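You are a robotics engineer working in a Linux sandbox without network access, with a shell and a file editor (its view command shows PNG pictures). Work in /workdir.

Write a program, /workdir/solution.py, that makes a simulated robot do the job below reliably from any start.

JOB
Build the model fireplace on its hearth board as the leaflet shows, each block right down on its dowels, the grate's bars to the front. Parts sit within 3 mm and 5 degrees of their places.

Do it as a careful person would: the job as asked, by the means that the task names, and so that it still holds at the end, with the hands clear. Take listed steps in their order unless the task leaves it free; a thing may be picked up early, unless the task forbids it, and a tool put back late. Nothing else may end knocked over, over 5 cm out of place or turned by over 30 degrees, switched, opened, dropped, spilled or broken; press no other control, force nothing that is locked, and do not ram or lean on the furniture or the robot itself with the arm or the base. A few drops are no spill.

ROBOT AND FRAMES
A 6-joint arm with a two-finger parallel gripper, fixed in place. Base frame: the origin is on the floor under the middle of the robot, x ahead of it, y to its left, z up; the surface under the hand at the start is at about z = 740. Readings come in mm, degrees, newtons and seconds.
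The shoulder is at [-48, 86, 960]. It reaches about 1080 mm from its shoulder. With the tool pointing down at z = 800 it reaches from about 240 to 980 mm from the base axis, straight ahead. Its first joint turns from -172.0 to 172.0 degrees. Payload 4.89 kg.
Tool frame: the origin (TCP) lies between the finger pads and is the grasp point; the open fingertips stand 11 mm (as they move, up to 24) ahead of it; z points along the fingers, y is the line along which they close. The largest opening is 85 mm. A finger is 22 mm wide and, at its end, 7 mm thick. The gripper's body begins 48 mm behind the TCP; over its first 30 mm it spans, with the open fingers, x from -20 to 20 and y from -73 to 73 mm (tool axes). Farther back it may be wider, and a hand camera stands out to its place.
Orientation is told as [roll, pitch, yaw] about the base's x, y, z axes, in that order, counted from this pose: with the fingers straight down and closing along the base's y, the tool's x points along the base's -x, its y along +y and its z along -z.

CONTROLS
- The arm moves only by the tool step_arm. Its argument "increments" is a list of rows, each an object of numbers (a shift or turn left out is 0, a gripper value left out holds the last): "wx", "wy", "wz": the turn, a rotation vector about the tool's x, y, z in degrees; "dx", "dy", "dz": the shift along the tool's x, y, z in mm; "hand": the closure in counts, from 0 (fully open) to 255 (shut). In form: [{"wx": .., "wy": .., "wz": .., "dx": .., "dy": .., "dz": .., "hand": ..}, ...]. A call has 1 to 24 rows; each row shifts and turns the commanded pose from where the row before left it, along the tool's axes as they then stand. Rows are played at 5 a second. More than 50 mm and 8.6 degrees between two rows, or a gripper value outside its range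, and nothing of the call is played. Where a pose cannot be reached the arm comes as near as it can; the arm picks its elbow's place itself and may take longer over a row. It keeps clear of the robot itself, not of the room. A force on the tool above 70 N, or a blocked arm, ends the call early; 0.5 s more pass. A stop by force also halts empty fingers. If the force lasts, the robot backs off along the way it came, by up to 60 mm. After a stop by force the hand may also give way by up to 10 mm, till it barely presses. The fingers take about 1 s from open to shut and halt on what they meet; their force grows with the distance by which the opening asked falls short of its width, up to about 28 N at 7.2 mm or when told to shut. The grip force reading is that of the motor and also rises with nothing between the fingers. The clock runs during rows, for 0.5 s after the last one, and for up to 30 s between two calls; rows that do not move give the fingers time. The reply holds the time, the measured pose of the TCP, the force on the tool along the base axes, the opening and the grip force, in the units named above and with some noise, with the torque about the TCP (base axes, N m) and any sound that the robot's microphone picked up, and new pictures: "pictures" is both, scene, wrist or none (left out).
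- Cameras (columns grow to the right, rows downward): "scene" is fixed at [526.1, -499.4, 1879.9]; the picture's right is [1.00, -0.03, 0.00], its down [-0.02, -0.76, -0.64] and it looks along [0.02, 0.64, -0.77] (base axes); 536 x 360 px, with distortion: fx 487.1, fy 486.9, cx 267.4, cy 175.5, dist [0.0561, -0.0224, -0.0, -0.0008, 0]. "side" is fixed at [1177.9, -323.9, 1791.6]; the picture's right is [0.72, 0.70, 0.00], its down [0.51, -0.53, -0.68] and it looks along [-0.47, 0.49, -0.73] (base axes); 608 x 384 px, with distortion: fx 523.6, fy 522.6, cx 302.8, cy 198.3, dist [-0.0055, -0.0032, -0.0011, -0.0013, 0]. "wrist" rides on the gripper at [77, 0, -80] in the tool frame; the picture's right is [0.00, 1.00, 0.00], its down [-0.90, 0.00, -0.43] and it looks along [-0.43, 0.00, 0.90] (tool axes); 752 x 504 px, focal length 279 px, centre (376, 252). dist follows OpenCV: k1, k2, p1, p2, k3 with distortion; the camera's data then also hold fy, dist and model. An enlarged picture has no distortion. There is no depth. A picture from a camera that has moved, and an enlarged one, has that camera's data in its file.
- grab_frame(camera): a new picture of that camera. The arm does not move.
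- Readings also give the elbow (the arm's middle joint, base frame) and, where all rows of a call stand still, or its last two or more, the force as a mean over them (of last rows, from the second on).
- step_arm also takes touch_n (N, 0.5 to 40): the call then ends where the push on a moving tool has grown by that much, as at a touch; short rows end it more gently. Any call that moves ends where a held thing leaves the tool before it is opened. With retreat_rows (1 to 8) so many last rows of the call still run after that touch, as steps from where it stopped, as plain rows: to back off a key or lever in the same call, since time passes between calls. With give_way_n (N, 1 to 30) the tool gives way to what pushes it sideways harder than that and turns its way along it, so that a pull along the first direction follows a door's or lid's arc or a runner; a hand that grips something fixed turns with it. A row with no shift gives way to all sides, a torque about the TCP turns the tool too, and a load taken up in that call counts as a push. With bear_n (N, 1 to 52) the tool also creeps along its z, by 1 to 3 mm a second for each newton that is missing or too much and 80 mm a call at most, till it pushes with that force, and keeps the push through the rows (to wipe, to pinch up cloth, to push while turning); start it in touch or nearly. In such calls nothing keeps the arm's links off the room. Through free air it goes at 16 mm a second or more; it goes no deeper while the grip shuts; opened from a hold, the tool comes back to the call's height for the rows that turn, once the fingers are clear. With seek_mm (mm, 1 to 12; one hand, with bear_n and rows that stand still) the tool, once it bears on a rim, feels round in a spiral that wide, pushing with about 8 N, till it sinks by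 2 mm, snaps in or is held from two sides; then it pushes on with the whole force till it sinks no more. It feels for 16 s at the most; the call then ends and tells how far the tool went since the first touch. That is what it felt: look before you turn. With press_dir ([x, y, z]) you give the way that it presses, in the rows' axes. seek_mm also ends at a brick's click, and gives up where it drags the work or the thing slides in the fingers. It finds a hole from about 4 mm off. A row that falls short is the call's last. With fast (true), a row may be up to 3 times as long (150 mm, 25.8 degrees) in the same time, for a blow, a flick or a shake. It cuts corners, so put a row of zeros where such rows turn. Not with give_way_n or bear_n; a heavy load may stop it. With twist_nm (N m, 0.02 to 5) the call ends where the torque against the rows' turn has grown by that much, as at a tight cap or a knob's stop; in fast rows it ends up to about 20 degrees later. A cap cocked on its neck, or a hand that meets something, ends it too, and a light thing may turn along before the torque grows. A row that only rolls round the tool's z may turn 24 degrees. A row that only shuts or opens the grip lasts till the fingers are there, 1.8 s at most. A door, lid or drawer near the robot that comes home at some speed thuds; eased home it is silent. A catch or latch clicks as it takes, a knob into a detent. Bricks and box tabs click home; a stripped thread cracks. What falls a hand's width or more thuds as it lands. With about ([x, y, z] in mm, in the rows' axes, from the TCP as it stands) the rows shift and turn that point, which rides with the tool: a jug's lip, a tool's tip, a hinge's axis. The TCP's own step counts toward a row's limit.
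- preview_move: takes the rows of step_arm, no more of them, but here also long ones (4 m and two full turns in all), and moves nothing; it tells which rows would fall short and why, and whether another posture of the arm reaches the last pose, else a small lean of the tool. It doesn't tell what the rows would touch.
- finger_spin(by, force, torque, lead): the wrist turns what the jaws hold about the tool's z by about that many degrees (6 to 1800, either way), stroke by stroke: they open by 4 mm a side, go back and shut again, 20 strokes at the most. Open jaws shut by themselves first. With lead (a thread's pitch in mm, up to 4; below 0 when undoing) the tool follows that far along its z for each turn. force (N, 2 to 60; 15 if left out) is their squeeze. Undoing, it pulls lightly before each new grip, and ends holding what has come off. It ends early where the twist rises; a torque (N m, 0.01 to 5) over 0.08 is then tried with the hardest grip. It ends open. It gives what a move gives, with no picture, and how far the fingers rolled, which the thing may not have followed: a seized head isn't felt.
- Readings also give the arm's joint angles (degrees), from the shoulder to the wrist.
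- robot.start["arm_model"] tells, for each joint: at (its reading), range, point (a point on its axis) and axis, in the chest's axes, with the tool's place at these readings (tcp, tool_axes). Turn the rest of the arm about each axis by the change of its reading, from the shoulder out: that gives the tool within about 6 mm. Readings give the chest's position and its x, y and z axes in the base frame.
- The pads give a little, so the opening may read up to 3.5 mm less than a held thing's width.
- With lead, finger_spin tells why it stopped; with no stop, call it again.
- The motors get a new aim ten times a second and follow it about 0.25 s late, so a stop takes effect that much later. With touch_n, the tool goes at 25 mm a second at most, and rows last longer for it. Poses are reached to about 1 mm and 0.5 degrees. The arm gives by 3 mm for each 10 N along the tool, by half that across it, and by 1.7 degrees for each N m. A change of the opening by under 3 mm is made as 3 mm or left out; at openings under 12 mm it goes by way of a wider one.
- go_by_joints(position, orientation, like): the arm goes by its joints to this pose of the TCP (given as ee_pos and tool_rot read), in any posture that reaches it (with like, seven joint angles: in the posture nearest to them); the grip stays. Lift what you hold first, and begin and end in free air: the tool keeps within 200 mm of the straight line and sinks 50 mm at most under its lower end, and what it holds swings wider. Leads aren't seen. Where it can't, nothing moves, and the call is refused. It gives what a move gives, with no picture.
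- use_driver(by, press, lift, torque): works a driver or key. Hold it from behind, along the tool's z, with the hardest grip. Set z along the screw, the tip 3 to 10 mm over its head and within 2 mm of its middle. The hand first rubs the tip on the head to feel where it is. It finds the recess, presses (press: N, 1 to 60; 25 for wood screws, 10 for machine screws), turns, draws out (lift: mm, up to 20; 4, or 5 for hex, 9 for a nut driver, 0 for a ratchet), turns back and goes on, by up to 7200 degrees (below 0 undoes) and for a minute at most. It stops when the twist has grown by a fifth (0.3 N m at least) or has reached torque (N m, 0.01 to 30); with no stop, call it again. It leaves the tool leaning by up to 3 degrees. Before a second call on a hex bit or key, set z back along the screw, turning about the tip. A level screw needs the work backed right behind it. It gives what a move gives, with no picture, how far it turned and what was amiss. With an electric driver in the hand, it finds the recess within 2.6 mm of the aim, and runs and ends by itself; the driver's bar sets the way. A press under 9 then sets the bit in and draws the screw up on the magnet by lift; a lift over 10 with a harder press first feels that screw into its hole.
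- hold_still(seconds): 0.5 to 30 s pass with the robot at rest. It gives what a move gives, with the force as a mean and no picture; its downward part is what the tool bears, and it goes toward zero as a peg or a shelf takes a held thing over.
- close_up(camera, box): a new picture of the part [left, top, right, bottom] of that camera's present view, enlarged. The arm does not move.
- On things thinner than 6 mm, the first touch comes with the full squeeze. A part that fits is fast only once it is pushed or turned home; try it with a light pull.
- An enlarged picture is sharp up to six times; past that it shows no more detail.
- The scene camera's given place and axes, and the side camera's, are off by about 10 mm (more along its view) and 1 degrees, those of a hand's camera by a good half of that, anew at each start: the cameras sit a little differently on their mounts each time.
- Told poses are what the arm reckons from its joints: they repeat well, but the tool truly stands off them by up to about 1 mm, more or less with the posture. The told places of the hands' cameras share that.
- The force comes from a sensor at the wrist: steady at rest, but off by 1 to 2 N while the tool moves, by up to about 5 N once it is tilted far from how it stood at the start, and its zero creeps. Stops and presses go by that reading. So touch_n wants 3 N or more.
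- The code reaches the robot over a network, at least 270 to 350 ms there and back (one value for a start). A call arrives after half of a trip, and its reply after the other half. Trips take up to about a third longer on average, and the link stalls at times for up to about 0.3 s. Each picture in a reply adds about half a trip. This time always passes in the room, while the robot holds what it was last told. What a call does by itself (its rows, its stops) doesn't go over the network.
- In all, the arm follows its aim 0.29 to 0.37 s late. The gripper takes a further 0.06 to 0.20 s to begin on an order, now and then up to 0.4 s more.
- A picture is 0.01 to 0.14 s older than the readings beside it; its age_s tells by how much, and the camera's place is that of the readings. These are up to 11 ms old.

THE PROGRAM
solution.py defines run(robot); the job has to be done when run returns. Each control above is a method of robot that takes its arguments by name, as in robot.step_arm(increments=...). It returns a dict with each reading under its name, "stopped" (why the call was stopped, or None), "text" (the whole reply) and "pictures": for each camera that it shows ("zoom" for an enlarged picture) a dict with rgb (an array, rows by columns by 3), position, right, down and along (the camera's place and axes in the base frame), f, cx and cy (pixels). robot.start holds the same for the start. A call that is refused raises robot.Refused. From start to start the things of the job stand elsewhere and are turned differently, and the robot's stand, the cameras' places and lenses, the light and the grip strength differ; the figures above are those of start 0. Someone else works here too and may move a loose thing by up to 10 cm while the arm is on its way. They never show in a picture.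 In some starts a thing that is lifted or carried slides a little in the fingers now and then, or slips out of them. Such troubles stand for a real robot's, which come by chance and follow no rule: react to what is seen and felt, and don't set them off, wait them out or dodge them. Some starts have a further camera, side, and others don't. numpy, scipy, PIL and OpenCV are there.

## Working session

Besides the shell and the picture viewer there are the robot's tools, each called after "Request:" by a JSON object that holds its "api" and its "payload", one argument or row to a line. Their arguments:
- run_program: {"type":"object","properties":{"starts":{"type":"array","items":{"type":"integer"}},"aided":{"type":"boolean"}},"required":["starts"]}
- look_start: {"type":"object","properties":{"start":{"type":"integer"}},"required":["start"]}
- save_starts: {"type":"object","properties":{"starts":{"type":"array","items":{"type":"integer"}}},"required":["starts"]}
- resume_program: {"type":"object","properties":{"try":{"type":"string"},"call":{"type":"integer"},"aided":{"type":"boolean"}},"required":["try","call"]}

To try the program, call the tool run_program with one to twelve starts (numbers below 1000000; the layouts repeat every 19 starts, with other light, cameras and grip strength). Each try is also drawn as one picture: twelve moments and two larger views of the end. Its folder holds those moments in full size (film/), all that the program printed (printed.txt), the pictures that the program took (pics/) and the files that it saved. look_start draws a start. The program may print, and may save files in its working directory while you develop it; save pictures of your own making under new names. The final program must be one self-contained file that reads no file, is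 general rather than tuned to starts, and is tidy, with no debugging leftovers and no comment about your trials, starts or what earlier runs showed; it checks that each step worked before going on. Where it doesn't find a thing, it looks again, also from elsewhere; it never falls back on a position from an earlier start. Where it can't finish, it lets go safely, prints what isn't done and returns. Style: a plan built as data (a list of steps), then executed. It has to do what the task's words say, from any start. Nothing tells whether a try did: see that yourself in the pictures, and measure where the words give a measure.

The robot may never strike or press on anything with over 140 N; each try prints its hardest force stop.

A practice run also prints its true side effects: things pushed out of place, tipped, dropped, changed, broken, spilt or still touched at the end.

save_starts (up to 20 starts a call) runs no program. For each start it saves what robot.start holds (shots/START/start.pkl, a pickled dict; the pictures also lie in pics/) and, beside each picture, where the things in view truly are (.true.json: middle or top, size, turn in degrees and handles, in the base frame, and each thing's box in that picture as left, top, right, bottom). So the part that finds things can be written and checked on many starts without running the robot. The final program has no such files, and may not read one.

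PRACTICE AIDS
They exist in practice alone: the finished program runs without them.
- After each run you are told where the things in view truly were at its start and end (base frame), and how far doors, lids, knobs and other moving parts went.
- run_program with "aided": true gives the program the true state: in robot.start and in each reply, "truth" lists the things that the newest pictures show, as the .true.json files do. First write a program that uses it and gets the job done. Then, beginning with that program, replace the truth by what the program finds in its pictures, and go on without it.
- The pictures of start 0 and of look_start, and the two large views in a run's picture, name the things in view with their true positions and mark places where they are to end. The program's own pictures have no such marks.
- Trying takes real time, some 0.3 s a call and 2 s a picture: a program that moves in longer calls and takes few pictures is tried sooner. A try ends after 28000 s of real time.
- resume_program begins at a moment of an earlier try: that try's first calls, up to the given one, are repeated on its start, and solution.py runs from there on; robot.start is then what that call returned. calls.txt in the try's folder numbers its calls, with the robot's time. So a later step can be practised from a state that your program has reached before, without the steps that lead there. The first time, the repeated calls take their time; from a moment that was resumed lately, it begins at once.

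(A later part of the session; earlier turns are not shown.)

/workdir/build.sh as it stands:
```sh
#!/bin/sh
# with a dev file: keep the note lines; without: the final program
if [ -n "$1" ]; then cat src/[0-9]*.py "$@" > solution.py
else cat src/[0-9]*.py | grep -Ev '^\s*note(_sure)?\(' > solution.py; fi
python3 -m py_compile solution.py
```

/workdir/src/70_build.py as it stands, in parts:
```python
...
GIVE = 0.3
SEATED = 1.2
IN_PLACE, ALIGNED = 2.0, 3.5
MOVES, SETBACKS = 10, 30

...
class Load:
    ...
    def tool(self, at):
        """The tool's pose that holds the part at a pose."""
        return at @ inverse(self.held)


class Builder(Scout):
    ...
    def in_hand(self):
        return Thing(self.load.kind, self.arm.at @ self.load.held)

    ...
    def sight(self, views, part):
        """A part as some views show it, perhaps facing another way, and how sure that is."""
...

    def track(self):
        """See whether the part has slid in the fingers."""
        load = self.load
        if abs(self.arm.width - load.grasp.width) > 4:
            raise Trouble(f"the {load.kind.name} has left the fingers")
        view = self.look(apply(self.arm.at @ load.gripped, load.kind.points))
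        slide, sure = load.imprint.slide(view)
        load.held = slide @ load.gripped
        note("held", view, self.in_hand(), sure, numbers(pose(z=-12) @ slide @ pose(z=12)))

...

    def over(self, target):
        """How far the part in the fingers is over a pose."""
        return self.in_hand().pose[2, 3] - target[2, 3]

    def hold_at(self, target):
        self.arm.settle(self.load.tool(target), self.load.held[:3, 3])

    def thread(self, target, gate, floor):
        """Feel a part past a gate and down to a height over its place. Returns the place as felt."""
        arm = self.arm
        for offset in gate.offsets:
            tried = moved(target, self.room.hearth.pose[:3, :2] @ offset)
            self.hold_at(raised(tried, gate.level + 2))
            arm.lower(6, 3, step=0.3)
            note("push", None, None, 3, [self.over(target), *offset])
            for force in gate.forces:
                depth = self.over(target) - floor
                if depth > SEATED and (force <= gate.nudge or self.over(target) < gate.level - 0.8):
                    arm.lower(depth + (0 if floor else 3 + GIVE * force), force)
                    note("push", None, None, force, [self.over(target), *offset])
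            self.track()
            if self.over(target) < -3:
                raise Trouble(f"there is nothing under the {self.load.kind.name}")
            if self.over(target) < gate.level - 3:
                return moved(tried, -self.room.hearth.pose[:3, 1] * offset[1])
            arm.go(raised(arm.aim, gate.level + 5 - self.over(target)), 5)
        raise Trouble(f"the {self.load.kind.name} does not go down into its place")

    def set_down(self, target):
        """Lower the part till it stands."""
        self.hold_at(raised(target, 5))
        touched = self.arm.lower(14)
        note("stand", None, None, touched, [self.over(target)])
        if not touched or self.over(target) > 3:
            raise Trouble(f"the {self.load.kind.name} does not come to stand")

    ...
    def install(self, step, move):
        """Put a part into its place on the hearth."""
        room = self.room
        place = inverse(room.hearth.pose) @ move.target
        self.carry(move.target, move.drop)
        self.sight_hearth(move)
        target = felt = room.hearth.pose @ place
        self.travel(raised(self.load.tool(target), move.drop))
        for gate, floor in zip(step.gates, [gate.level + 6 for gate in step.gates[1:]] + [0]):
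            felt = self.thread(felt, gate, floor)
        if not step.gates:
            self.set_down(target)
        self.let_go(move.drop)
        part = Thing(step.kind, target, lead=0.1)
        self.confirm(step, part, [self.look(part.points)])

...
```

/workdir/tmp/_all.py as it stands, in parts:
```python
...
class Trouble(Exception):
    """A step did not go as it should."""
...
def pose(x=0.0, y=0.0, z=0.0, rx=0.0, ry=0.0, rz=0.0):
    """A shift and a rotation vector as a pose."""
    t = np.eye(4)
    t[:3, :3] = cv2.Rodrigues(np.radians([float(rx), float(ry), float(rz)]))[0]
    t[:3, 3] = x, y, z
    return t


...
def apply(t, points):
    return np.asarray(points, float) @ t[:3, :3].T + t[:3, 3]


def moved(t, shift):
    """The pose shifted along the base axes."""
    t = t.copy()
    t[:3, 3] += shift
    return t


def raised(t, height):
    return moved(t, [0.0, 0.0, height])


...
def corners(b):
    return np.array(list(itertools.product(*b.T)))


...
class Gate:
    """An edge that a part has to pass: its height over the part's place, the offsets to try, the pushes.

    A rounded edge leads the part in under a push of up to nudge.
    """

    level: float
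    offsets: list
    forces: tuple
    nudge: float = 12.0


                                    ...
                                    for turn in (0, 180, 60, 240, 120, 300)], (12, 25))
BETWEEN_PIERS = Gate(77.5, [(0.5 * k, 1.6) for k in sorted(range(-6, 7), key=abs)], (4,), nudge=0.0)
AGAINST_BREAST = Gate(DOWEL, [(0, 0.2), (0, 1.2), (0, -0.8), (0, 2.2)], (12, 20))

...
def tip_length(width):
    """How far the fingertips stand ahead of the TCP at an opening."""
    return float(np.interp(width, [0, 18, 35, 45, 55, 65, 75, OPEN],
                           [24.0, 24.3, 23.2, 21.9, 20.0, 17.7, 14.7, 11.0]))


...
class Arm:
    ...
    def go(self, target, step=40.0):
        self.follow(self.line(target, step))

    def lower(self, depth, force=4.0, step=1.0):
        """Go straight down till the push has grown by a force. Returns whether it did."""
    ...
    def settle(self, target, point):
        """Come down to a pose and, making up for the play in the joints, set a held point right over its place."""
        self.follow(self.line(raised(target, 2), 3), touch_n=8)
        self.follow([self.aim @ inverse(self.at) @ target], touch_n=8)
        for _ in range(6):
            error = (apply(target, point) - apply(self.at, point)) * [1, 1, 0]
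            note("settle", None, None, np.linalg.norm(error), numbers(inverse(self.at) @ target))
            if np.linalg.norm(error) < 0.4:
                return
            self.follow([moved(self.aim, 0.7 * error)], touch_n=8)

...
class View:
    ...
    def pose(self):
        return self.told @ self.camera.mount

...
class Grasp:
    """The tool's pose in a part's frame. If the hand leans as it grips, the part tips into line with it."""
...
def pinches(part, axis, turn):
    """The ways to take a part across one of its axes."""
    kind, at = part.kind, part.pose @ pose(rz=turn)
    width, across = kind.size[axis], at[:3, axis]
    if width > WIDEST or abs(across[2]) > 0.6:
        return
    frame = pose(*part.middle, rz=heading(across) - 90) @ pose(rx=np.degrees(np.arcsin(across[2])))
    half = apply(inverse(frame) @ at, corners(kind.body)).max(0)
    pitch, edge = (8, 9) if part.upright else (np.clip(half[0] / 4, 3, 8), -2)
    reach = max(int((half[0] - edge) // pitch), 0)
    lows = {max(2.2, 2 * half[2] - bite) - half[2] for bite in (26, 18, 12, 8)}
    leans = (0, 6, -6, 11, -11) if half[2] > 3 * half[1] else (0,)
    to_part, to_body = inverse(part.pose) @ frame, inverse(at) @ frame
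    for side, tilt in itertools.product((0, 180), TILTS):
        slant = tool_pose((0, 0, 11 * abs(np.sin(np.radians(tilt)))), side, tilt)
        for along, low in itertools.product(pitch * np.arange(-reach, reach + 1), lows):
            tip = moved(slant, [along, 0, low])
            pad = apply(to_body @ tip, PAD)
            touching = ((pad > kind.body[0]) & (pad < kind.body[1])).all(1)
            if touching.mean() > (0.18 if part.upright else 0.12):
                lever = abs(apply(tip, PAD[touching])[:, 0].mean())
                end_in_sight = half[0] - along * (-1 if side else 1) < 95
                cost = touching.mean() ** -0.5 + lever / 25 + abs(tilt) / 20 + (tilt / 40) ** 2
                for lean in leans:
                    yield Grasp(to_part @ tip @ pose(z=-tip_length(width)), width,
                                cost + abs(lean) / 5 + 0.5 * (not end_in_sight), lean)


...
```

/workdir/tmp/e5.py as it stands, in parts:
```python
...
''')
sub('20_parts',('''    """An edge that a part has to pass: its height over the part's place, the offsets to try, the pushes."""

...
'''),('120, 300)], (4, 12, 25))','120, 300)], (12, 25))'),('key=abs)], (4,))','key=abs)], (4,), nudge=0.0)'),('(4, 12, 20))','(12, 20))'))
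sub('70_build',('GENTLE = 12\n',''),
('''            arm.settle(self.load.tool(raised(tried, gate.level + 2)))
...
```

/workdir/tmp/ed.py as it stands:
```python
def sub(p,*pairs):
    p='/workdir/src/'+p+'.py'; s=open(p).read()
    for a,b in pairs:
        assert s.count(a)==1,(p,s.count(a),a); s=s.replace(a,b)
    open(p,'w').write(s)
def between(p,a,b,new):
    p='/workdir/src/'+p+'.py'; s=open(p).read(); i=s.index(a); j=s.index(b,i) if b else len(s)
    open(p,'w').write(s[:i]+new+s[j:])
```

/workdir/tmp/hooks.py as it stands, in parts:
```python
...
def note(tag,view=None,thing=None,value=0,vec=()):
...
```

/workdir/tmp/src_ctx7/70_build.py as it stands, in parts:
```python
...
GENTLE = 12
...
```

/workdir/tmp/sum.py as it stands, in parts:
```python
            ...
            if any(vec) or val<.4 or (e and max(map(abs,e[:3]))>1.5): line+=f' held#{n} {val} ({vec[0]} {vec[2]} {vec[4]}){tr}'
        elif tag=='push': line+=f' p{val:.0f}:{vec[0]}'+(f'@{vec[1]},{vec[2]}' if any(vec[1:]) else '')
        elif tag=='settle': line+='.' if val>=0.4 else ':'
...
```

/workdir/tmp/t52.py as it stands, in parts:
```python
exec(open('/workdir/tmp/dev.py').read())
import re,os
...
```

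```bash
cd /workdir && cat > tmp/e6.py <<'EOF'
import sys; sys.path.insert(0,'/workdir/tmp')
from ed import *
sub('30_arm',('''        for _ in range(6):
            error''','''        for tolerance in np.arange(0.35, 0.8, 0.06):
            error'''),('if np.linalg.norm(error) < 0.4:','if np.linalg.norm(error) < tolerance:'))
sub('20_parts',('''    A rounded edge leads the part in under a push of up to nudge.
''','''    What already stands may hide the part there.
'''),('    nudge: float = 12.0\n','    hidden: bool = False\n'),('(4,), nudge=0.0)','())'),('(12, 20))','(12, 20), hidden=True)'))
sub('50_room',('''                end_in_sight = half[0] - along * (-1 if side else 1) < 95
                cost = touching.mean() ** -0.5 + lever / 25 + abs(tilt) / 20 + (tilt / 40) ** 2
''','''                ahead = along * (-1 if side else 1)
                unseen = 0 if half[0] + ahead < 50 else 1 if half[0] - ahead < 95 else 1.5
                cost = touching.mean() ** -0.5 + lever / 25 + abs(tilt) / 20 + (tilt / 40) ** 2 + unseen
'''),('''                    yield Grasp(to_part @ tip @ pose(z=-tip_length(width)), width,
                                cost + abs(lean) / 5 + 0.5 * (not end_in_sight), lean)
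''','''                    yield Grasp(to_part @ tip @ pose(z=-tip_length(width)), width, cost + abs(lean) / 5, lean)
'''),('''    """The ways to take a part across one of its axes."""''','''    """The ways to take a part across one of its axes; best with much pad on it and its end face in sight."""'''))
sub('70_build',('SEATED = 1.2\n','SEATED = 1.2\nGENTLE = 12\n'),
('''    def track(self):
        """See whether the part has slid in the fingers."""
        load = self.load
        if abs(self.arm.width - load.grasp.width) > 4:
            raise Trouble(f"the {load.kind.name} has left the fingers")
''','''    def track(self, hidden=False):
        """Check that the part is still in the fingers and, unless it is hidden, see how it has slid."""
        load = self.load
        if abs(self.arm.width - load.grasp.width) > 4:
            raise Trouble(f"the {load.kind.name} has left the fingers")
        if hidden:
            return
'''),
('''        for gate, floor in zip(step.gates, [gate.level + 6 for gate in step.gates[1:]] + [0]):
            felt = self.thread(felt, gate, floor)
''','''        for gate in step.gates:
            felt = self.thread(felt, gate)
'''))
between('70_build','    def over(self','    def set_down','''    def over(self, target):
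        """How far the part in the fingers is over a pose, at its highest corner."""
        body = corners(self.load.kind.body)
        return (apply(self.in_hand().pose, body) - apply(target, body))[:, 2].max()

    def hold_at(self, target):
        self.arm.settle(self.load.tool(target), self.load.held[:3, 3])

    def thread(self, target, gate):
        """Feel a part past a gate, and push it on once it is past. Returns the place as felt."""
        arm = self.arm
        for offset in gate.offsets:
            tried = moved(target, self.room.hearth.pose[:3, :2] @ offset)
            self.hold_at(raised(tried, gate.level + 2))
            arm.lower(7, 3, step=0.3)
            note("push", None, None, 3, [self.over(target), *offset])
            for force in gate.forces:
                depth = self.over(target)
                if depth > SEATED and (force <= GENTLE or depth < gate.level - 0.8):
                    arm.lower(depth + 3 + GIVE * force, force)
                    note("push", None, None, force, [self.over(target), *offset])
            self.track(gate.hidden)
            if self.over(target) < -3:
                raise Trouble(f"there is nothing under the {self.load.kind.name}")
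            if self.over(target) < gate.level - 2.5:
                return moved(tried, -self.room.hearth.pose[:3, 1] * offset[1])
            arm.go(raised(arm.aim, gate.level + 5 - self.lowest(target)), 5)
        raise Trouble(f"the {self.load.kind.name} does not go down into its place")

''')
EOF
python3 tmp/e6.py; grep -n "over(" src/70_build.py
```

```text
149:    def over(self, target):
164:            note("push", None, None, 3, [self.over(target), *offset])
166:                depth = self.over(target)
169:                    note("push", None, None, force, [self.over(target), *offset])
171:            if self.over(target) < -3:
173:            if self.over(target) < gate.level - 2.5:
182:        note("stand", None, None, touched, [self.over(target)])
183:        if not touched or self.over(target) > 3:
287:        arm, height = self.arm, self.room.hover(self.arm.aim, shape)
```

```bash
cd /workdir && python3 - <<'EOF'
import sys; sys.path.insert(0,'/workdir/tmp')
from ed import *
between('70_build','    def over(self','    def hold_at','''    def over(self, target, which=np.mean):
        """How far the corners of the part in the fingers are over a pose."""
        body = corners(self.load.kind.body)
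        return which((apply(self.in_hand().pose, body) - apply(target, body))[:, 2])

''')
sub('70_build',('''                depth = self.over(target)
                if depth > SEATED and (force <= GENTLE or depth < gate.level - 0.8):
''','''                depth = self.over(target)
                if depth > SEATED and (force <= GENTLE or self.over(target, max) < gate.level - 0.5):
'''),('if self.over(target) < gate.level - 2.5:','if self.over(target, max) < gate.level - 2.5:'),('self.lowest(target)','self.over(target, min)'),
('note("push", None, None, 3, [self.over(target), *offset])','note("push", None, None, 3, [self.over(target), *offset, self.over(target, max)])'),
('note("push", None, None, force, [self.over(target), *offset])','note("push", None, None, force, [self.over(target), *offset, self.over(target, max)])'))
p='/workdir/tmp/sum.py'; s=open(p).read()
s=s.replace("""(f'@{vec[1]},{vec[2]}' if any(vec[1:]) else '')""","""(f'^{vec[3]}' if len(vec)>3 and vec[3]-vec[0]>0.65 else '')+(f'@{vec[1]},{vec[2]}' if any(vec[1:3]) else '')""")
open(p,'w').write(s)
EOF
python3 tmp/sum.py runs/02[126]_* runs/019_* runs/014_* | grep -E "^c[0-9]+ (wide|slim)" | grep -oE "(p[0-9]+:[-0-9.]+(@[-0-9.,]+)? ?)+|PRESS[0-9]+ \[[^]]*\]" | grep -E "p25|PRESS40" | sort | cut -c1-200
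```

```text
p3:5.3 p12:4.1 p25:0.1 
p3:5.4 p12:3.0 p25:0.2 
p3:5.5 p12:2.1 p25:0.1 
p3:5.7 p12:4.2 p25:0.5 
p3:5.7 p12:4.2 p25:0.7 
p3:5.8 p12:2.4 p25:0.4 
p3:5.8 p12:3.4 p25:0.5 
p3:5.9 p12:3.4 p25:0.1 
p4:5.0 p12:3.6 p25:-0.1 
p4:5.1 p12:4.0 p25:-1.0 
p4:5.1@0.0,1.5 p12:2.1@0.0,1.5 p25:-0.2@0.0,1.5 
p4:5.2 p12:3.2 p25:0.5 
p4:5.3 p12:1.3 p25:0.4 
p4:5.3 p12:3.7 p25:-0.0 
p4:5.4 p12:2.8 p25:0.2 
p4:5.4 p12:3.3 p25:-0.1 
p4:5.4 p12:4.1 p25:-0.8 
p4:5.5 p12:3.2 p25:0.2 
p4:5.5 p12:4.2 p25:0.2 
p4:5.6 p12:2.5 p25:0.7 
p4:5.6 p12:3.2 p25:0.4 
p4:5.6 p12:3.7 p25:0.2 
p4:5.6 p12:3.8 p25:0.0 
p4:5.6 p12:4.1 p25:0.4 
p4:5.6 p12:4.3 p25:0.6 
p4:5.7 p12:2.5 p25:0.8 
p4:5.7 p12:2.6 p25:0.4 
p4:5.7 p12:3.4 p25:0.2 
p4:5.7 p12:3.6 p25:0.5 
p4:5.7 p12:3.8 p25:0.4 
p4:5.7@-0.0,-1.3 p12:3.7@-0.0,-1.3 p25:0.4@-0.0,-1.3 
p4:5.8 p12:2.8 p25:0.5 
p4:5.8 p12:3.2 p25:0.6 
p4:5.8 p12:3.5 p25:0.5 
p4:5.8 p12:3.6 p25:0.5 
p4:5.8 p12:4.1 p25:-0.4 
p4:5.8 p12:4.2 p25:0.5 
p4:5.9 p12:4.2 p25:-0.3 
p4:6.0 p12:4.5 p25:-0.7 
p4:6.1 p12:3.6 p25:0.6 
p4:6.1 p12:4.1 p25:0.7 
p4:7.1 p12:7.1 p25:-0.0 
```

```bash
cd /workdir && ./build.sh tmp/hooks.py
```

```text
(no output)
```

Request:
{"api": "run_program", "payload": {
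  "starts": [58,47,57,60,45,49,51,71],
  "aided": true
}}

```text
start 58: the program ran to its end; ended at 2921 s after 957 calls; force stops 0; side effects: none; picture: runs/027_start58/film.png
truly, at the start (base frame, mm): hearth board middle [628.0, 223.0, 762.0], turned -42.0 degrees; log rack middle [467.0, 344.0, 751.0], turned -130.0 degrees; brick pier middle [488.0, 128.0, 782.0], turned 67.0 degrees; log rack middle [570.0, 121.0, 751.0], turned -163.0 degrees; brick pier middle [689.0, 18.0, 782.0], turned 170.0 degrees; fire grate middle [465.0, 410.0, 750.0], turned -65.0 degrees; chimney breast middle [741.0, -41.0, 779.0], turned 165.0 degrees; brick wall panel middle [584.0, 527.0, 779.0], turned -42.0 degrees; brick lintel middle [965.0, 27.0, 751.0], turned -17.0 degrees; wide chimney block middle [409.0, 276.0, 771.0], turned -169.0 degrees; slim chimney block middle [876.0, -45.0, 772.0], turned -89.0 degrees; chimney coping middle [398.0, 382.0, 749.0], turned -118.0 degrees; chimney pot middle [663.0, -102.0, 751.0], turned 36.0 degrees
truly, at the end (base frame, mm): hearth board middle [628.0, 223.0, 762.0], turned -42.0 degrees; log rack middle [603.0, 266.0, 788.0], turned -42.0 degrees; brick pier middle [700.0, 190.0, 819.0], turned -42.0 degrees; log rack middle [673.0, 203.0, 788.0], turned -42.0 degrees; brick pier middle [586.0, 291.0, 819.0], turned 138.0 degrees; fire grate middle [641.0, 238.0, 787.0], turned -42.0 degrees; chimney breast middle [634.0, 230.0, 816.0], turned -42.0 degrees; brick wall panel middle [584.0, 527.0, 779.0], turned -42.0 degrees; brick lintel middle [965.0, 27.0, 751.0], turned -17.0 degrees; wide chimney block middle [409.0, 276.0, 771.0], turned -169.0 degrees; slim chimney block middle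 [876.0, -45.0, 772.0], turned -89.0 degrees; chimney coping middle [398.0, 382.0, 749.0], turned -118.0 degrees; chimney pot middle [663.0, -102.0, 751.0], turned 36.0 degrees; leaflet middle [785.0, 313.0, 885.0], turned -45.0 degrees
truly, parts that move: door lever turns from 0 (shut) to 40 (open) degrees: -0 at the start, -0 to -0 on the way, -0 at the end
c91 stopped in row 12: the held thing left the tool; the commanded
c167 something has been moved
c203 the log rack is no longer where it was
c234 the arm fell short
c289 stopped in row 5: the held thing left the tool; the commanded 
c339 a log rack is not in sight
c418 something has been moved
c470 something has been moved
c543 stopped in row 1: the force on the tool changed by as much as 
c615 the wall panel can't be reached
c632 the wall panel can't be reached
c649 the wall panel can't be reached
c666 the wall panel can't be reached
c683 the wall panel can't be reached
c700 the wall panel can't be reached
c717 the wall panel can't be reached
c734 the wall panel can't be reached
c751 the wall panel can't be reached
c768 the wall panel can't be reached
c785 the wall panel can't be reached
c802 the wall panel can't be reached
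c819 the wall panel can't be reached
c836 the wall panel can't be reached
c853 the wall panel can't be reached
c870 the wall panel can't be reached
c887 the wall panel can't be reached
c904 the wall panel can't be reached
c921 the wall panel can't be reached
c938 the wall panel can't be reached
c955 the wall panel can't be reached
Not done: wall panel, lintel, wide chimney block, slim chimney block, coping, chimney pot. Last setback: the wall panel can't be reached.
calls 957 t 2920.6 real 10086

start 47: the program ran to its end; ended at 1034 s after 489 calls; force stops 0; side effects: none; picture: runs/027_start47/film.png
truly, at the start (base frame, mm): hearth board middle [548.0, 393.0, 762.0], turned -46.0 degrees; log rack middle [375.0, 522.0, 751.0], turned -45.0 degrees; brick pier middle [480.0, 682.0, 782.0], turned -116.0 degrees; log rack middle [712.0, 150.0, 751.0], turned -164.0 degrees; brick pier middle [858.0, 267.0, 782.0], turned -158.0 degrees; fire grate middle [289.0, 425.0, 750.0], turned 60.0 degrees; chimney breast middle [524.0, 229.0, 779.0], turned -144.0 degrees; brick wall panel middle [510.0, 744.0, 779.0], turned -48.0 degrees; brick lintel middle [810.0, 191.0, 751.0], turned -32.0 degrees; wide chimney block middle [357.0, 598.0, 771.0], turned -26.0 degrees; slim chimney block middle [649.0, 220.0, 772.0], turned -163.0 degrees; chimney coping middle [351.0, 389.0, 749.0], turned -96.0 degrees; chimney pot middle [794.0, 47.0, 751.0], turned -21.0 degrees; leaflet middle [687.0, 503.0, 885.0], turned -43.0 degrees
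truly, at the end (base frame, mm): hearth board middle [548.0, 393.0, 762.0], turned -46.0 degrees; log rack middle [526.0, 439.0, 788.0], turned -46.0 degrees; brick pier middle [617.0, 354.0, 819.0], turned -47.0 degrees; log rack middle [591.0, 371.0, 788.0], turned -46.0 degrees; brick pier middle [511.0, 464.0, 819.0], turned 134.0 degrees; fire grate middle [562.0, 407.0, 787.0], turned -46.0 degrees; chimney breast middle [554.0, 400.0, 816.0], turned -46.0 degrees; brick wall panel middle [578.0, 423.0, 816.0], turned -46.0 degrees; brick lintel middle [564.0, 409.0, 866.0], turned -46.0 degrees; wide chimney block middle [564.0, 409.0, 901.0], turned -46.0 degrees; slim chimney block middle [564.0, 410.0, 957.0], turned 134.0 degrees; chimney coping middle [565.0, 410.0, 991.0], turned -46.0 degrees; chimney pot middle [565.0, 410.0, 1005.0], turned 19.0 degrees; leaflet middle [687.0, 503.0, 885.0], turned -43.0 degrees
truly, parts that move: door lever turns from 0 (shut) to 40 (open) degrees: -0 at the start, -0 to -0 on the way, -0 at the end
c137 something has been moved
c189 something has been moved
c413 stopped in row 12: the held thing left the tool; the commanded
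The fireplace is built.
calls 489 t 1033.2 real 1007

start 57: the program ran to its end; ended at 1003 s after 479 calls; force stops 0; side effects: none; picture: runs/027_start57/film.png
truly, at the start (base frame, mm): hearth board middle [591.0, 389.0, 762.0], turned -44.0 degrees; log rack middle [330.0, 663.0, 751.0], turned 171.0 degrees; brick pier middle [273.0, 636.0, 782.0], turned 40.0 degrees; log rack middle [420.0, 360.0, 751.0], turned -128.0 degrees; brick pier middle [862.0, 95.0, 782.0], turned 170.0 degrees; fire grate middle [247.0, 515.0, 750.0], turned -63.0 degrees; chimney breast middle [763.0, 281.0, 779.0], turned 107.0 degrees; brick wall panel middle [440.0, 720.0, 779.0], turned -37.0 degrees; brick lintel middle [921.0, 257.0, 751.0], turned 1.0 degrees; wide chimney block middle [371.0, 580.0, 771.0], turned 170.0 degrees; slim chimney block middle [739.0, 173.0, 772.0], turned -69.0 degrees; chimney coping middle [465.0, 534.0, 749.0], turned -44.0 degrees; chimney pot middle [539.0, 200.0, 751.0], turned 52.0 degrees
truly, at the end (base frame, mm): hearth board middle [591.0, 390.0, 762.0], turned -44.0 degrees; log rack middle [636.0, 367.0, 788.0], turned -44.0 degrees; brick pier middle [661.0, 353.0, 819.0], turned -44.0 degrees; log rack middle [568.0, 434.0, 788.0], turned -44.0 degrees; brick pier middle [552.0, 459.0, 819.0], turned 136.0 degrees; fire grate middle [604.0, 404.0, 787.0], turned -44.0 degrees; chimney breast middle [597.0, 395.0, 816.0], turned -44.0 degrees; brick wall panel middle [620.0, 420.0, 816.0], turned -44.0 degrees; brick lintel middle [606.0, 406.0, 866.0], turned -44.0 degrees; wide chimney block middle [606.0, 406.0, 901.0], turned 136.0 degrees; slim chimney block middle [606.0, 406.0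, 957.0], turned -44.0 degrees; chimney coping middle [606.0, 407.0, 991.0], turned -44.0 degrees; chimney pot middle [606.0, 407.0, 1005.0], turned 59.0 degrees; leaflet middle [682.0, 543.0, 885.0], turned -47.0 degrees
truly, parts that move: door lever turns from 0 (shut) to 40 (open) degrees: -0 at the start, -0 to -0 on the way, -0 at the end
c47 stopped in row 16: the held thing left the tool; the commanded
c95 something has been moved
c339 something has been moved
The fireplace is built.
calls 479 t 1002.6 real 960

start 60: the program ran to its end; ended at 1174 s after 540 calls; force stops 0; side effects: none; picture: runs/027_start60/film.png
truly, at the start (base frame, mm): hearth board middle [691.0, 308.0, 762.0], turned 113.0 degrees; log rack middle [443.0, 697.0, 751.0], turned -51.0 degrees; brick pier middle [437.0, 559.0, 782.0], turned 161.0 degrees; log rack middle [899.0, 122.0, 751.0], turned 18.0 degrees; brick pier middle [890.0, 42.0, 782.0], turned -170.0 degrees; fire grate middle [476.0, 501.0, 750.0], turned 171.0 degrees; chimney breast middle [762.0, 80.0, 779.0], turned -134.0 degrees; brick wall panel middle [590.0, 650.0, 779.0], turned -35.0 degrees; brick lintel middle [1086.0, 211.0, 751.0], turned -43.0 degrees; wide chimney block middle [586.0, 510.0, 771.0], turned -21.0 degrees; slim chimney block middle [950.0, 190.0, 772.0], turned -134.0 degrees; chimney coping middle [376.0, 602.0, 749.0], turned 166.0 degrees; chimney pot middle [1042.0, 165.0, 751.0], turned -98.0 degrees
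truly, at the end (base frame, mm): hearth board middle [692.0, 308.0, 762.0], turned 113.0 degrees; log rack middle [696.0, 258.0, 788.0], turned 114.0 degrees; brick pier middle [701.0, 229.0, 819.0], turned 113.0 degrees; log rack middle [659.0, 345.0, 788.0], turned 113.0 degrees; brick pier middle [641.0, 369.0, 819.0], turned 113.0 degrees; fire grate middle [674.0, 300.0, 787.0], turned 113.0 degrees; chimney breast middle [684.0, 304.0, 816.0], turned 113.0 degrees; brick wall panel middle [653.0, 291.0, 816.0], turned -67.0 degrees; brick lintel middle [671.0, 299.0, 866.0], turned -67.0 degrees; wide chimney block middle [671.0, 300.0, 901.0], turned -67.0 degrees; slim chimney block middle [671.0, 300.0, 957.0], turned -67.0 degrees; chimney coping middle [671.0, 299.0, 991.0], turned 113.0 degrees; chimney pot middle [671.0, 299.0, 1005.0], turned -120.0 degrees; leaflet middle [855.0, 467.0, 885.0], turned -51.0 degrees
truly, parts that move: door lever turns from 0 (shut) to 40 (open) degrees: -0 at the start, -0 to -0 on the way, -0 at the end
c192 something has been moved
c303 something has been moved
c493 something has been moved
The fireplace is built.
calls 540 t 1173.1 real 1094

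start 45: the program ran to its end; ended at 1367 s after 642 calls; force stops 0; side effects: none; picture: runs/027_start45/film.png
truly, at the start (base frame, mm): hearth board middle [755.0, 382.0, 762.0], turned -48.0 degrees; log rack middle [734.0, 221.0, 751.0], turned -107.0 degrees; brick pier middle [477.0, 680.0, 782.0], turned 144.0 degrees; log rack middle [639.0, 224.0, 751.0], turned -153.0 degrees; brick pier middle [882.0, 142.0, 782.0], turned -169.0 degrees; fire grate middle [419.0, 492.0, 750.0], turned -77.0 degrees; chimney breast middle [769.0, 150.0, 779.0], turned 47.0 degrees; brick wall panel middle [631.0, 689.0, 779.0], turned -18.0 degrees; brick lintel middle [1063.0, 196.0, 751.0], turned 41.0 degrees; wide chimney block middle [533.0, 566.0, 771.0], turned -96.0 degrees; slim chimney block middle [943.0, 48.0, 772.0], turned 37.0 degrees; chimney coping middle [376.0, 697.0, 749.0], turned -103.0 degrees; chimney pot middle [1082.0, 5.0, 751.0], turned 140.0 degrees
truly, at the end (base frame, mm): hearth board middle [755.0, 382.0, 762.0], turned -48.0 degrees; log rack middle [798.0, 357.0, 788.0], turned -48.0 degrees; brick pier middle [722.0, 454.0, 819.0], turned 132.0 degrees; log rack middle [736.0, 428.0, 788.0], turned -48.0 degrees; brick pier middle [823.0, 340.0, 819.0], turned 131.0 degrees; fire grate middle [770.0, 395.0, 787.0], turned -48.0 degrees; chimney breast middle [762.0, 388.0, 816.0], turned -48.0 degrees; brick wall panel middle [787.0, 410.0, 816.0], turned -48.0 degrees; brick lintel middle [772.0, 397.0, 866.0], turned -48.0 degrees; wide chimney block middle [772.0, 397.0, 901.0], turned -48.0 degrees; slim chimney block middle [772.0, 397.0, 957.0], turned -48.0 degrees; chimney coping middle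 [772.0, 397.0, 991.0], turned -48.0 degrees; chimney pot middle [772.0, 397.0, 1005.0], turned 34.0 degrees; leaflet middle [880.0, 496.0, 885.0], turned -46.0 degrees
truly, parts that move: door lever turns from 0 (shut) to 40 (open) degrees: -0 at the start, -0 to -0 on the way, -0 at the end
c117 something has been moved
c385 something has been moved
c413 stopped in row 20: the held thing left the tool; the commanded
c448 stopped in row 4: the held thing left the tool; the commanded 
c516 stopped in row 19: the held thing left the tool; the commanded
c542 the chimney pot can't be reached
The fireplace is built.
calls 642 t 1366.8 real 1283

start 49: the program ran to its end; ended at 885 s after 417 calls; force stops 0; side effects: none; picture: runs/027_start49/film.png
truly, at the start (base frame, mm): hearth board middle [620.0, 259.0, 762.0], turned 141.0 degrees; log rack middle [480.0, 214.0, 751.0], turned 161.0 degrees; brick pier middle [438.0, 559.0, 782.0], turned 142.0 degrees; log rack middle [665.0, 53.0, 751.0], turned -22.0 degrees; brick pier middle [834.0, -94.0, 782.0], turned 18.0 degrees; fire grate middle [439.0, 278.0, 750.0], turned 42.0 degrees; chimney breast middle [519.0, 138.0, 779.0], turned 113.0 degrees; brick wall panel middle [521.0, 477.0, 779.0], turned -40.0 degrees; brick lintel middle [1013.0, 80.0, 751.0], turned -137.0 degrees; wide chimney block middle [445.0, 452.0, 771.0], turned -39.0 degrees; slim chimney block middle [886.0, 57.0, 772.0], turned 87.0 degrees; chimney coping middle [535.0, 567.0, 749.0], turned -105.0 degrees; chimney pot middle [833.0, 167.0, 751.0], turned 166.0 degrees
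truly, at the end (base frame, mm): hearth board middle [620.0, 259.0, 762.0], turned 141.0 degrees; log rack middle [647.0, 217.0, 788.0], turned 141.0 degrees; brick pier middle [666.0, 194.0, 819.0], turned 142.0 degrees; log rack middle [575.0, 276.0, 788.0], turned 141.0 degrees; brick pier middle [547.0, 289.0, 819.0], turned -39.0 degrees; fire grate middle [608.0, 244.0, 787.0], turned 141.0 degrees; chimney breast middle [615.0, 252.0, 816.0], turned 141.0 degrees; brick wall panel middle [594.0, 226.0, 816.0], turned -39.0 degrees; brick lintel middle [606.0, 242.0, 866.0], turned 141.0 degrees; wide chimney block middle [607.0, 242.0, 901.0], turned -39.0 degrees; slim chimney block middle [607.0, 242.0, 957.0], turned 141.0 degrees; chimney coping middle [607.0, 241.0, 991.0], turned -39.0 degrees; chimney pot middle [607.0, 241.0, 1005.0], turned -164.0 degrees; leaflet middle [802.0, 351.0, 885.0], turned -43.0 degrees
truly, parts that move: door lever turns from 0 (shut) to 40 (open) degrees: -0 at the start, -0 to -0 on the way, -0 at the end
c203 something has been moved
The fireplace is built.
calls 417 t 884.0 real 830

start 51: the program ran to its end; ended at 1142 s after 579 calls; force stops 0; side effects: none; picture: runs/027_start51/film.png
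truly, at the start (base frame, mm): hearth board middle [619.0, 415.0, 762.0], turned -55.0 degrees; log rack middle [235.0, 557.0, 751.0], turned -74.0 degrees; brick pier middle [463.0, 321.0, 782.0], turned -25.0 degrees; log rack middle [600.0, 221.0, 751.0], turned -169.0 degrees; brick pier middle [757.0, 63.0, 782.0], turned 159.0 degrees; fire grate middle [419.0, 517.0, 750.0], turned -58.0 degrees; chimney breast middle [810.0, 300.0, 779.0], turned -140.0 degrees; brick wall panel middle [487.0, 656.0, 779.0], turned -42.0 degrees; brick lintel middle [977.0, 250.0, 751.0], turned -148.0 degrees; wide chimney block middle [429.0, 585.0, 771.0], turned 134.0 degrees; slim chimney block middle [921.0, 118.0, 772.0], turned -102.0 degrees; chimney coping middle [314.0, 671.0, 749.0], turned 43.0 degrees; chimney pot middle [739.0, 170.0, 751.0], turned 95.0 degrees
truly, at the end (base frame, mm): hearth board middle [619.0, 415.0, 762.0], turned -55.0 degrees; log rack middle [605.0, 464.0, 788.0], turned -55.0 degrees; brick pier middle [594.0, 491.0, 819.0], turned -55.0 degrees; log rack middle [660.0, 386.0, 788.0], turned -55.0 degrees; brick pier middle [681.0, 366.0, 819.0], turned 124.0 degrees; fire grate middle [636.0, 427.0, 787.0], turned -55.0 degrees; chimney breast middle [626.0, 420.0, 816.0], turned -55.0 degrees; brick wall panel middle [654.0, 440.0, 816.0], turned -55.0 degrees; brick lintel middle [638.0, 428.0, 866.0], turned 125.0 degrees; wide chimney block middle [638.0, 428.0, 901.0], turned 125.0 degrees; slim chimney block middle [638.0, 428.0, 957.0], turned -55.0 degrees; chimney coping middle [638.0, 428.0, 991.0], turned 125.0 degrees; chimney pot middle [638.0, 428.0, 1005.0], turned 90.0 degrees; leaflet middle [702.0, 602.0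, 885.0], turned -47.0 degrees
c144 something has been moved
c330 the wall panel does not go down into its place
The fireplace is built.
calls 579 t 1141.0 real 1079

start 71: the program ran to its end; ended at 942 s after 425 calls; force stops 0; side effects: none; picture: runs/027_start71/film.png
truly, at the start (base frame, mm): hearth board middle [668.0, 230.0, 762.0], turned -69.0 degrees; log rack middle [487.0, 430.0, 751.0], turned 127.0 degrees; brick pier middle [382.0, 410.0, 782.0], turned -9.0 degrees; log rack middle [510.0, 170.0, 751.0], turned -163.0 degrees; brick pier middle [856.0, -77.0, 782.0], turned 101.0 degrees; fire grate middle [412.0, 310.0, 750.0], turned -179.0 degrees; chimney breast middle [756.0, 3.0, 779.0], turned -162.0 degrees; brick wall panel middle [541.0, 484.0, 779.0], turned -71.0 degrees; brick lintel middle [1020.0, 121.0, 751.0], turned 56.0 degrees; wide chimney block middle [628.0, 536.0, 771.0], turned 118.0 degrees; slim chimney block middle [905.0, -18.0, 772.0], turned 21.0 degrees; chimney coping middle [275.0, 478.0, 749.0], turned 4.0 degrees; chimney pot middle [911.0, -172.0, 751.0], turned -103.0 degrees
truly, at the end (base frame, mm): hearth board middle [668.0, 230.0, 762.0], turned -69.0 degrees; log rack middle [700.0, 190.0, 788.0], turned -69.0 degrees; brick pier middle [716.0, 167.0, 819.0], turned -69.0 degrees; log rack middle [666.0, 280.0, 788.0], turned -69.0 degrees; brick pier middle [662.0, 309.0, 819.0], turned 111.0 degrees; fire grate middle [687.0, 237.0, 787.0], turned -69.0 degrees; chimney breast middle [676.0, 233.0, 816.0], turned -69.0 degrees; brick wall panel middle [708.0, 245.0, 816.0], turned -69.0 degrees; brick lintel middle [689.0, 238.0, 866.0], turned 111.0 degrees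; wide chimney block middle [689.0, 238.0, 901.0], turned 110.0 degrees; slim chimney block middle [690.0, 239.0, 957.0], turned 111.0 degrees; chimney coping middle [689.0, 239.0, 991.0], turned -69.0 degrees; chimney pot middle [689.0, 239.0, 1005.0], turned -113.0 degrees; leaflet middle [837.0, 351.0, 885.0], turned -43.0 degrees
truly, parts that move: door lever turns from 0 (shut) to 40 (open) degrees: -0 at the start, -0 to -0 on the way, -0 at the end
The fireplace is built.
calls 425 t 941.6 real 935
```

```bash
cd /workdir; python3 tmp/sum.py runs/027_start58 | cut -c1-420 | head -30; python3 tmp/sum.py runs/027_start{47,57,60,45,49,51,71} | grep -E "^==|wall panel" | cut -c1-900
```

```text
== runs/027_start58
 S#1:0/10 cal 0.79 7.0 S#3:11/6.7 fallen wall panel#4 0.44 [2.6, -0.0, -10.0, -0.7] fallen wall panel#5 0.33 [1.0, 0.0, 10.0, -0.6] fallen wall panel#6 0.51 [3.3, 0.1, 10.0, -0.1] fallen wall panel#7 0.38 [1.1, -0.0, 9.4, 3.4] fallen wall panel#8 0.16 [0.0, 3.3, 8.5, -4.2] fallen wall panel#9 0.82 [0.0, -0.1, 8.4, -5.5] S#10:12/6.7
c58 grate LOOK#12 [530.0].: stand 0.1
c80 left log rac !stop c91: stopped in row 12: LEFT; the commanded pose is now the measured one [-201.   TROUBLE stopped in row 12: the held thing left the S#28:9/6.4 fallen wall panel#29 0.62 [2.3, 0.0, 9.4, -3.5] fallen log rack#30 0.81 [7.6, 0.0, -0.0, 10.0] fallen wall panel#31 0.44 [0.9, -0.0, -9.9, -1.3] fallen wall panel#32 0.45 [1.9, 0.0, 9.9, -1.3] fallen wall panel#33 0.46 [2.3, 0.1, 9.9, -1.3] fallen wall 
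c141 left log rac LOOK#41 [1465.0, 662.0, 333.0]....: stand 0.0
c165 right log ra LOOK#55 [1020.0, 374.0] TROUBLE something has been moved S#57:9/6.9 fallen wall panel#58 0.35 [2.1, -0.1, 9.2, 3.8] fallen wall panel#59 0.35 [1.7, 0.1, 9.3, -3.8] fallen wall panel#60 0.37 [1.7, 0.1, 9.2, 3.8] fallen wall panel#61 0.27 [0.0, -3.4, 7.0, 6.3] fallen wall panel#62 0.14 [0.0, -1.0, -6.0, -7.9] fallen wall panel#63 0.88 [0.0, 0.0, -8.5, -5.3] S#64:10/6.9
c198 right log ra PRE#67 0.0 TROUBLE the log rack is no longer where it was S#69:9/7.1 fallen wall panel#70 0.31 [0.0, 0.4, 9.4, -3.3] fallen wall panel#71 0.26 [2.7, -0.0, 9.9, -1.6] fallen wall panel#72 0.3 [0.0, -3.5, 7.0, 6.3] fallen wall panel#73 0.56 [0.0, 7.2, -6.9, -0.3] fallen wall panel#74 0.58 [0.0, 0.0, -9.0, -4.3] S#75:10/5.3
c233 right log ra TROUBLE the arm fell short S#78:9/6.7 fallen wall panel#79 0.39 [3.4, 0.1, 9.8, -2.1] fallen wall panel#80 0.39 [0.0, -0.6, -9.7, -2.2] fallen wall panel#81 0.75 [8.0, 0.0, 0.0, 10.0] S#82:10/6.7
c254 right log ra (shift) LOOK#84 [374.0]...... stand 0.5
c277 right log ra !stop c289: stopped in row 5: LEFT; the commanded pose is now the measured one [  62. - TROUBLE stopped in row 5: the held thing left the  S#102:9/6.8 fallen log rack#103 0.14 [2.4, 9.6, 2.6, -0.6] fallen log rack#104 0.22 [0.0, 9.5, 0.3, 3.2] fallen log rack#105 0.12 [0.0, -6.2, 4.0, -6.7] fallen log rack#106 0.07 [0.0, 2.2, -4.2, 8.8] fallen log rack#107 0.42 [1.3, 7.8, 5.4, 3.2] fallen log rack#1
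c355 right log ra..... stand 0.4
c380 chimney brea....: p3:2.6 p12:0.1 PRESS20 [0.3, 0.4]
c416 left pier LOOK#147 [229.0] TROUBLE something has been moved S#149:8/7.2
c434 left pier LOOK#151 [308.0]..... p3:1.0 PRESS20 [0.3, 0.3]
c468 right pier LOOK#167 [460.0] TROUBLE something has been moved S#169:7/6.8
c486 right pier LOOK#171 [270.0, 33.0] held#175 0.8 (0.0 0.0 0.0)  [-0.0 4.0 -0.1] y -3 t 5.....: p3:7.4 p12:7.2 held#185 0.73 (0.0 0.0 0.0)  [0.7 2.2 -0.6] y -3 t 3....: p3:6.9@0.0,1.3 p12:6.7@0.0,1.3 held#193 0.65 (0.0 0.0 0.0)  [0.8 2.7 -1.1] y -2 t 3........ p3:6.7@-0.0,-1.3 p12:6.6@-0.0,-1.3.: p3:6.7@-1.1,0.7 p12:6.6@-1.1,0.7 held#209 0.6 (3.4 -5.2 14.7)  [-15.2 1.2 4.6] y -1 t 2 TROUBLE stopped in row 1: the fo
c579 right pier LOOK#221 [1356.0, 172.0]..... p3:6.6 p12:0.8 PRESS20 [0.4, 0.3] TROUBLE the wall panel can't be reached S#238:6/7.4 TROUBLE the wall panel can't be reached S#240:6/7.0 TROUBLE the wall panel can't be reached S#242:6/7.5 TROUBLE the wall panel can't be reached S#244:6/6.6 TROUBLE the wall panel can't be reached S#246:6/7.5 TROUBLE the wall panel can't be reached S#248:6/7.3 TROUBLE the wall panel can't
== runs/027_start47
c237 wall panel PRE#93 0.64..: p3:71.6@0.0,1.6..: p3:5.5@0.0,0.2 p12:0.4@0.0,0.2 PRESS20 [0.0, -0.1]
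== runs/027_start57
c261 wall panel LOOK#98 [84.0]... p3:72.5@0.0,1.6....... p3:2.1@0.0,0.2 p12:0.9@0.0,0.2 PLACED#118 0.96 [-11.7, 0.6, -0.0, 20.0] PRESS20 [-0.4, -0.1]
== runs/027_start60
c244 wall panel...: p3:76.3@0.0,1.6... p3:76.4^77.1@-0.5,1.6: p3:72.2@0.5,1.6....... p3:2.1@0.0,0.2 p12:-0.2@0.0,0.2 PRESS20 [-0.2, -0.1]
== runs/027_start45
c239 wall panel.: p3:72.9@0.0,1.6.....: p3:1.8@0.0,0.2 p12:0.1@0.0,0.2 PRESS20 [-0.1, -0.4]
== runs/027_start49
c201 wall panel LOOK#79 [108.0] TROUBLE something has been moved S#81:6/6.3
c219 wall panel LOOK#83 [133.0].: p3:73.2@0.0,1.6.: p3:1.9@0.0,0.2 p12:-0.2@0.0,0.2 PRESS20 [0.0, 0.0]
== runs/027_start51
c226 wall panel.. p3:77.8@0.0,1.6: p3:77.1@-0.5,1.6....: p3:77.0@0.5,1.6.: p3:77.2@-1.0,1.6......: p3:77.6@1.0,1.6..: p3:76.8@-1.5,1.6: p3:77.7@1.5,1.6... p3:77.1@-2.0,1.6: p3:77.8@2.0,1.6.: p3:76.6^77.3@-2.5,1.6....: p3:77.8@2.5,1.6.. p3:77.4@-3.0,1.6... p3:77.8@3.0,1.6 TROUBLE the wall panel does not go down into its p: stand -0.1 S#164:5/6.3 fallen wall panel#165 0.82 [8.2, -0.0, -0.0, 10.0] S#166:6/6.3
c367 wall panel LOOK#168 [152.0].: p3:71.9@0.0,1.6.: p3:1.4@0.0,0.2 p12:-0.2@0.0,0.2 PLACED#182 1.0 [3.0, 0.4, 0.1, 20.0] PRESS20 [0.0, -0.1]
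== runs/027_start71
c222 wall panel...: p3:77.8@0.0,1.6.... p3:72.5@-0.5,1.6: p3:1.6@0.0,0.2 p12:0.4@0.0,0.2 PLACED#107 1.0 [-1.7, -0.5, -0.0, 20.0] PRESS20 [0.0, -0.1]
```

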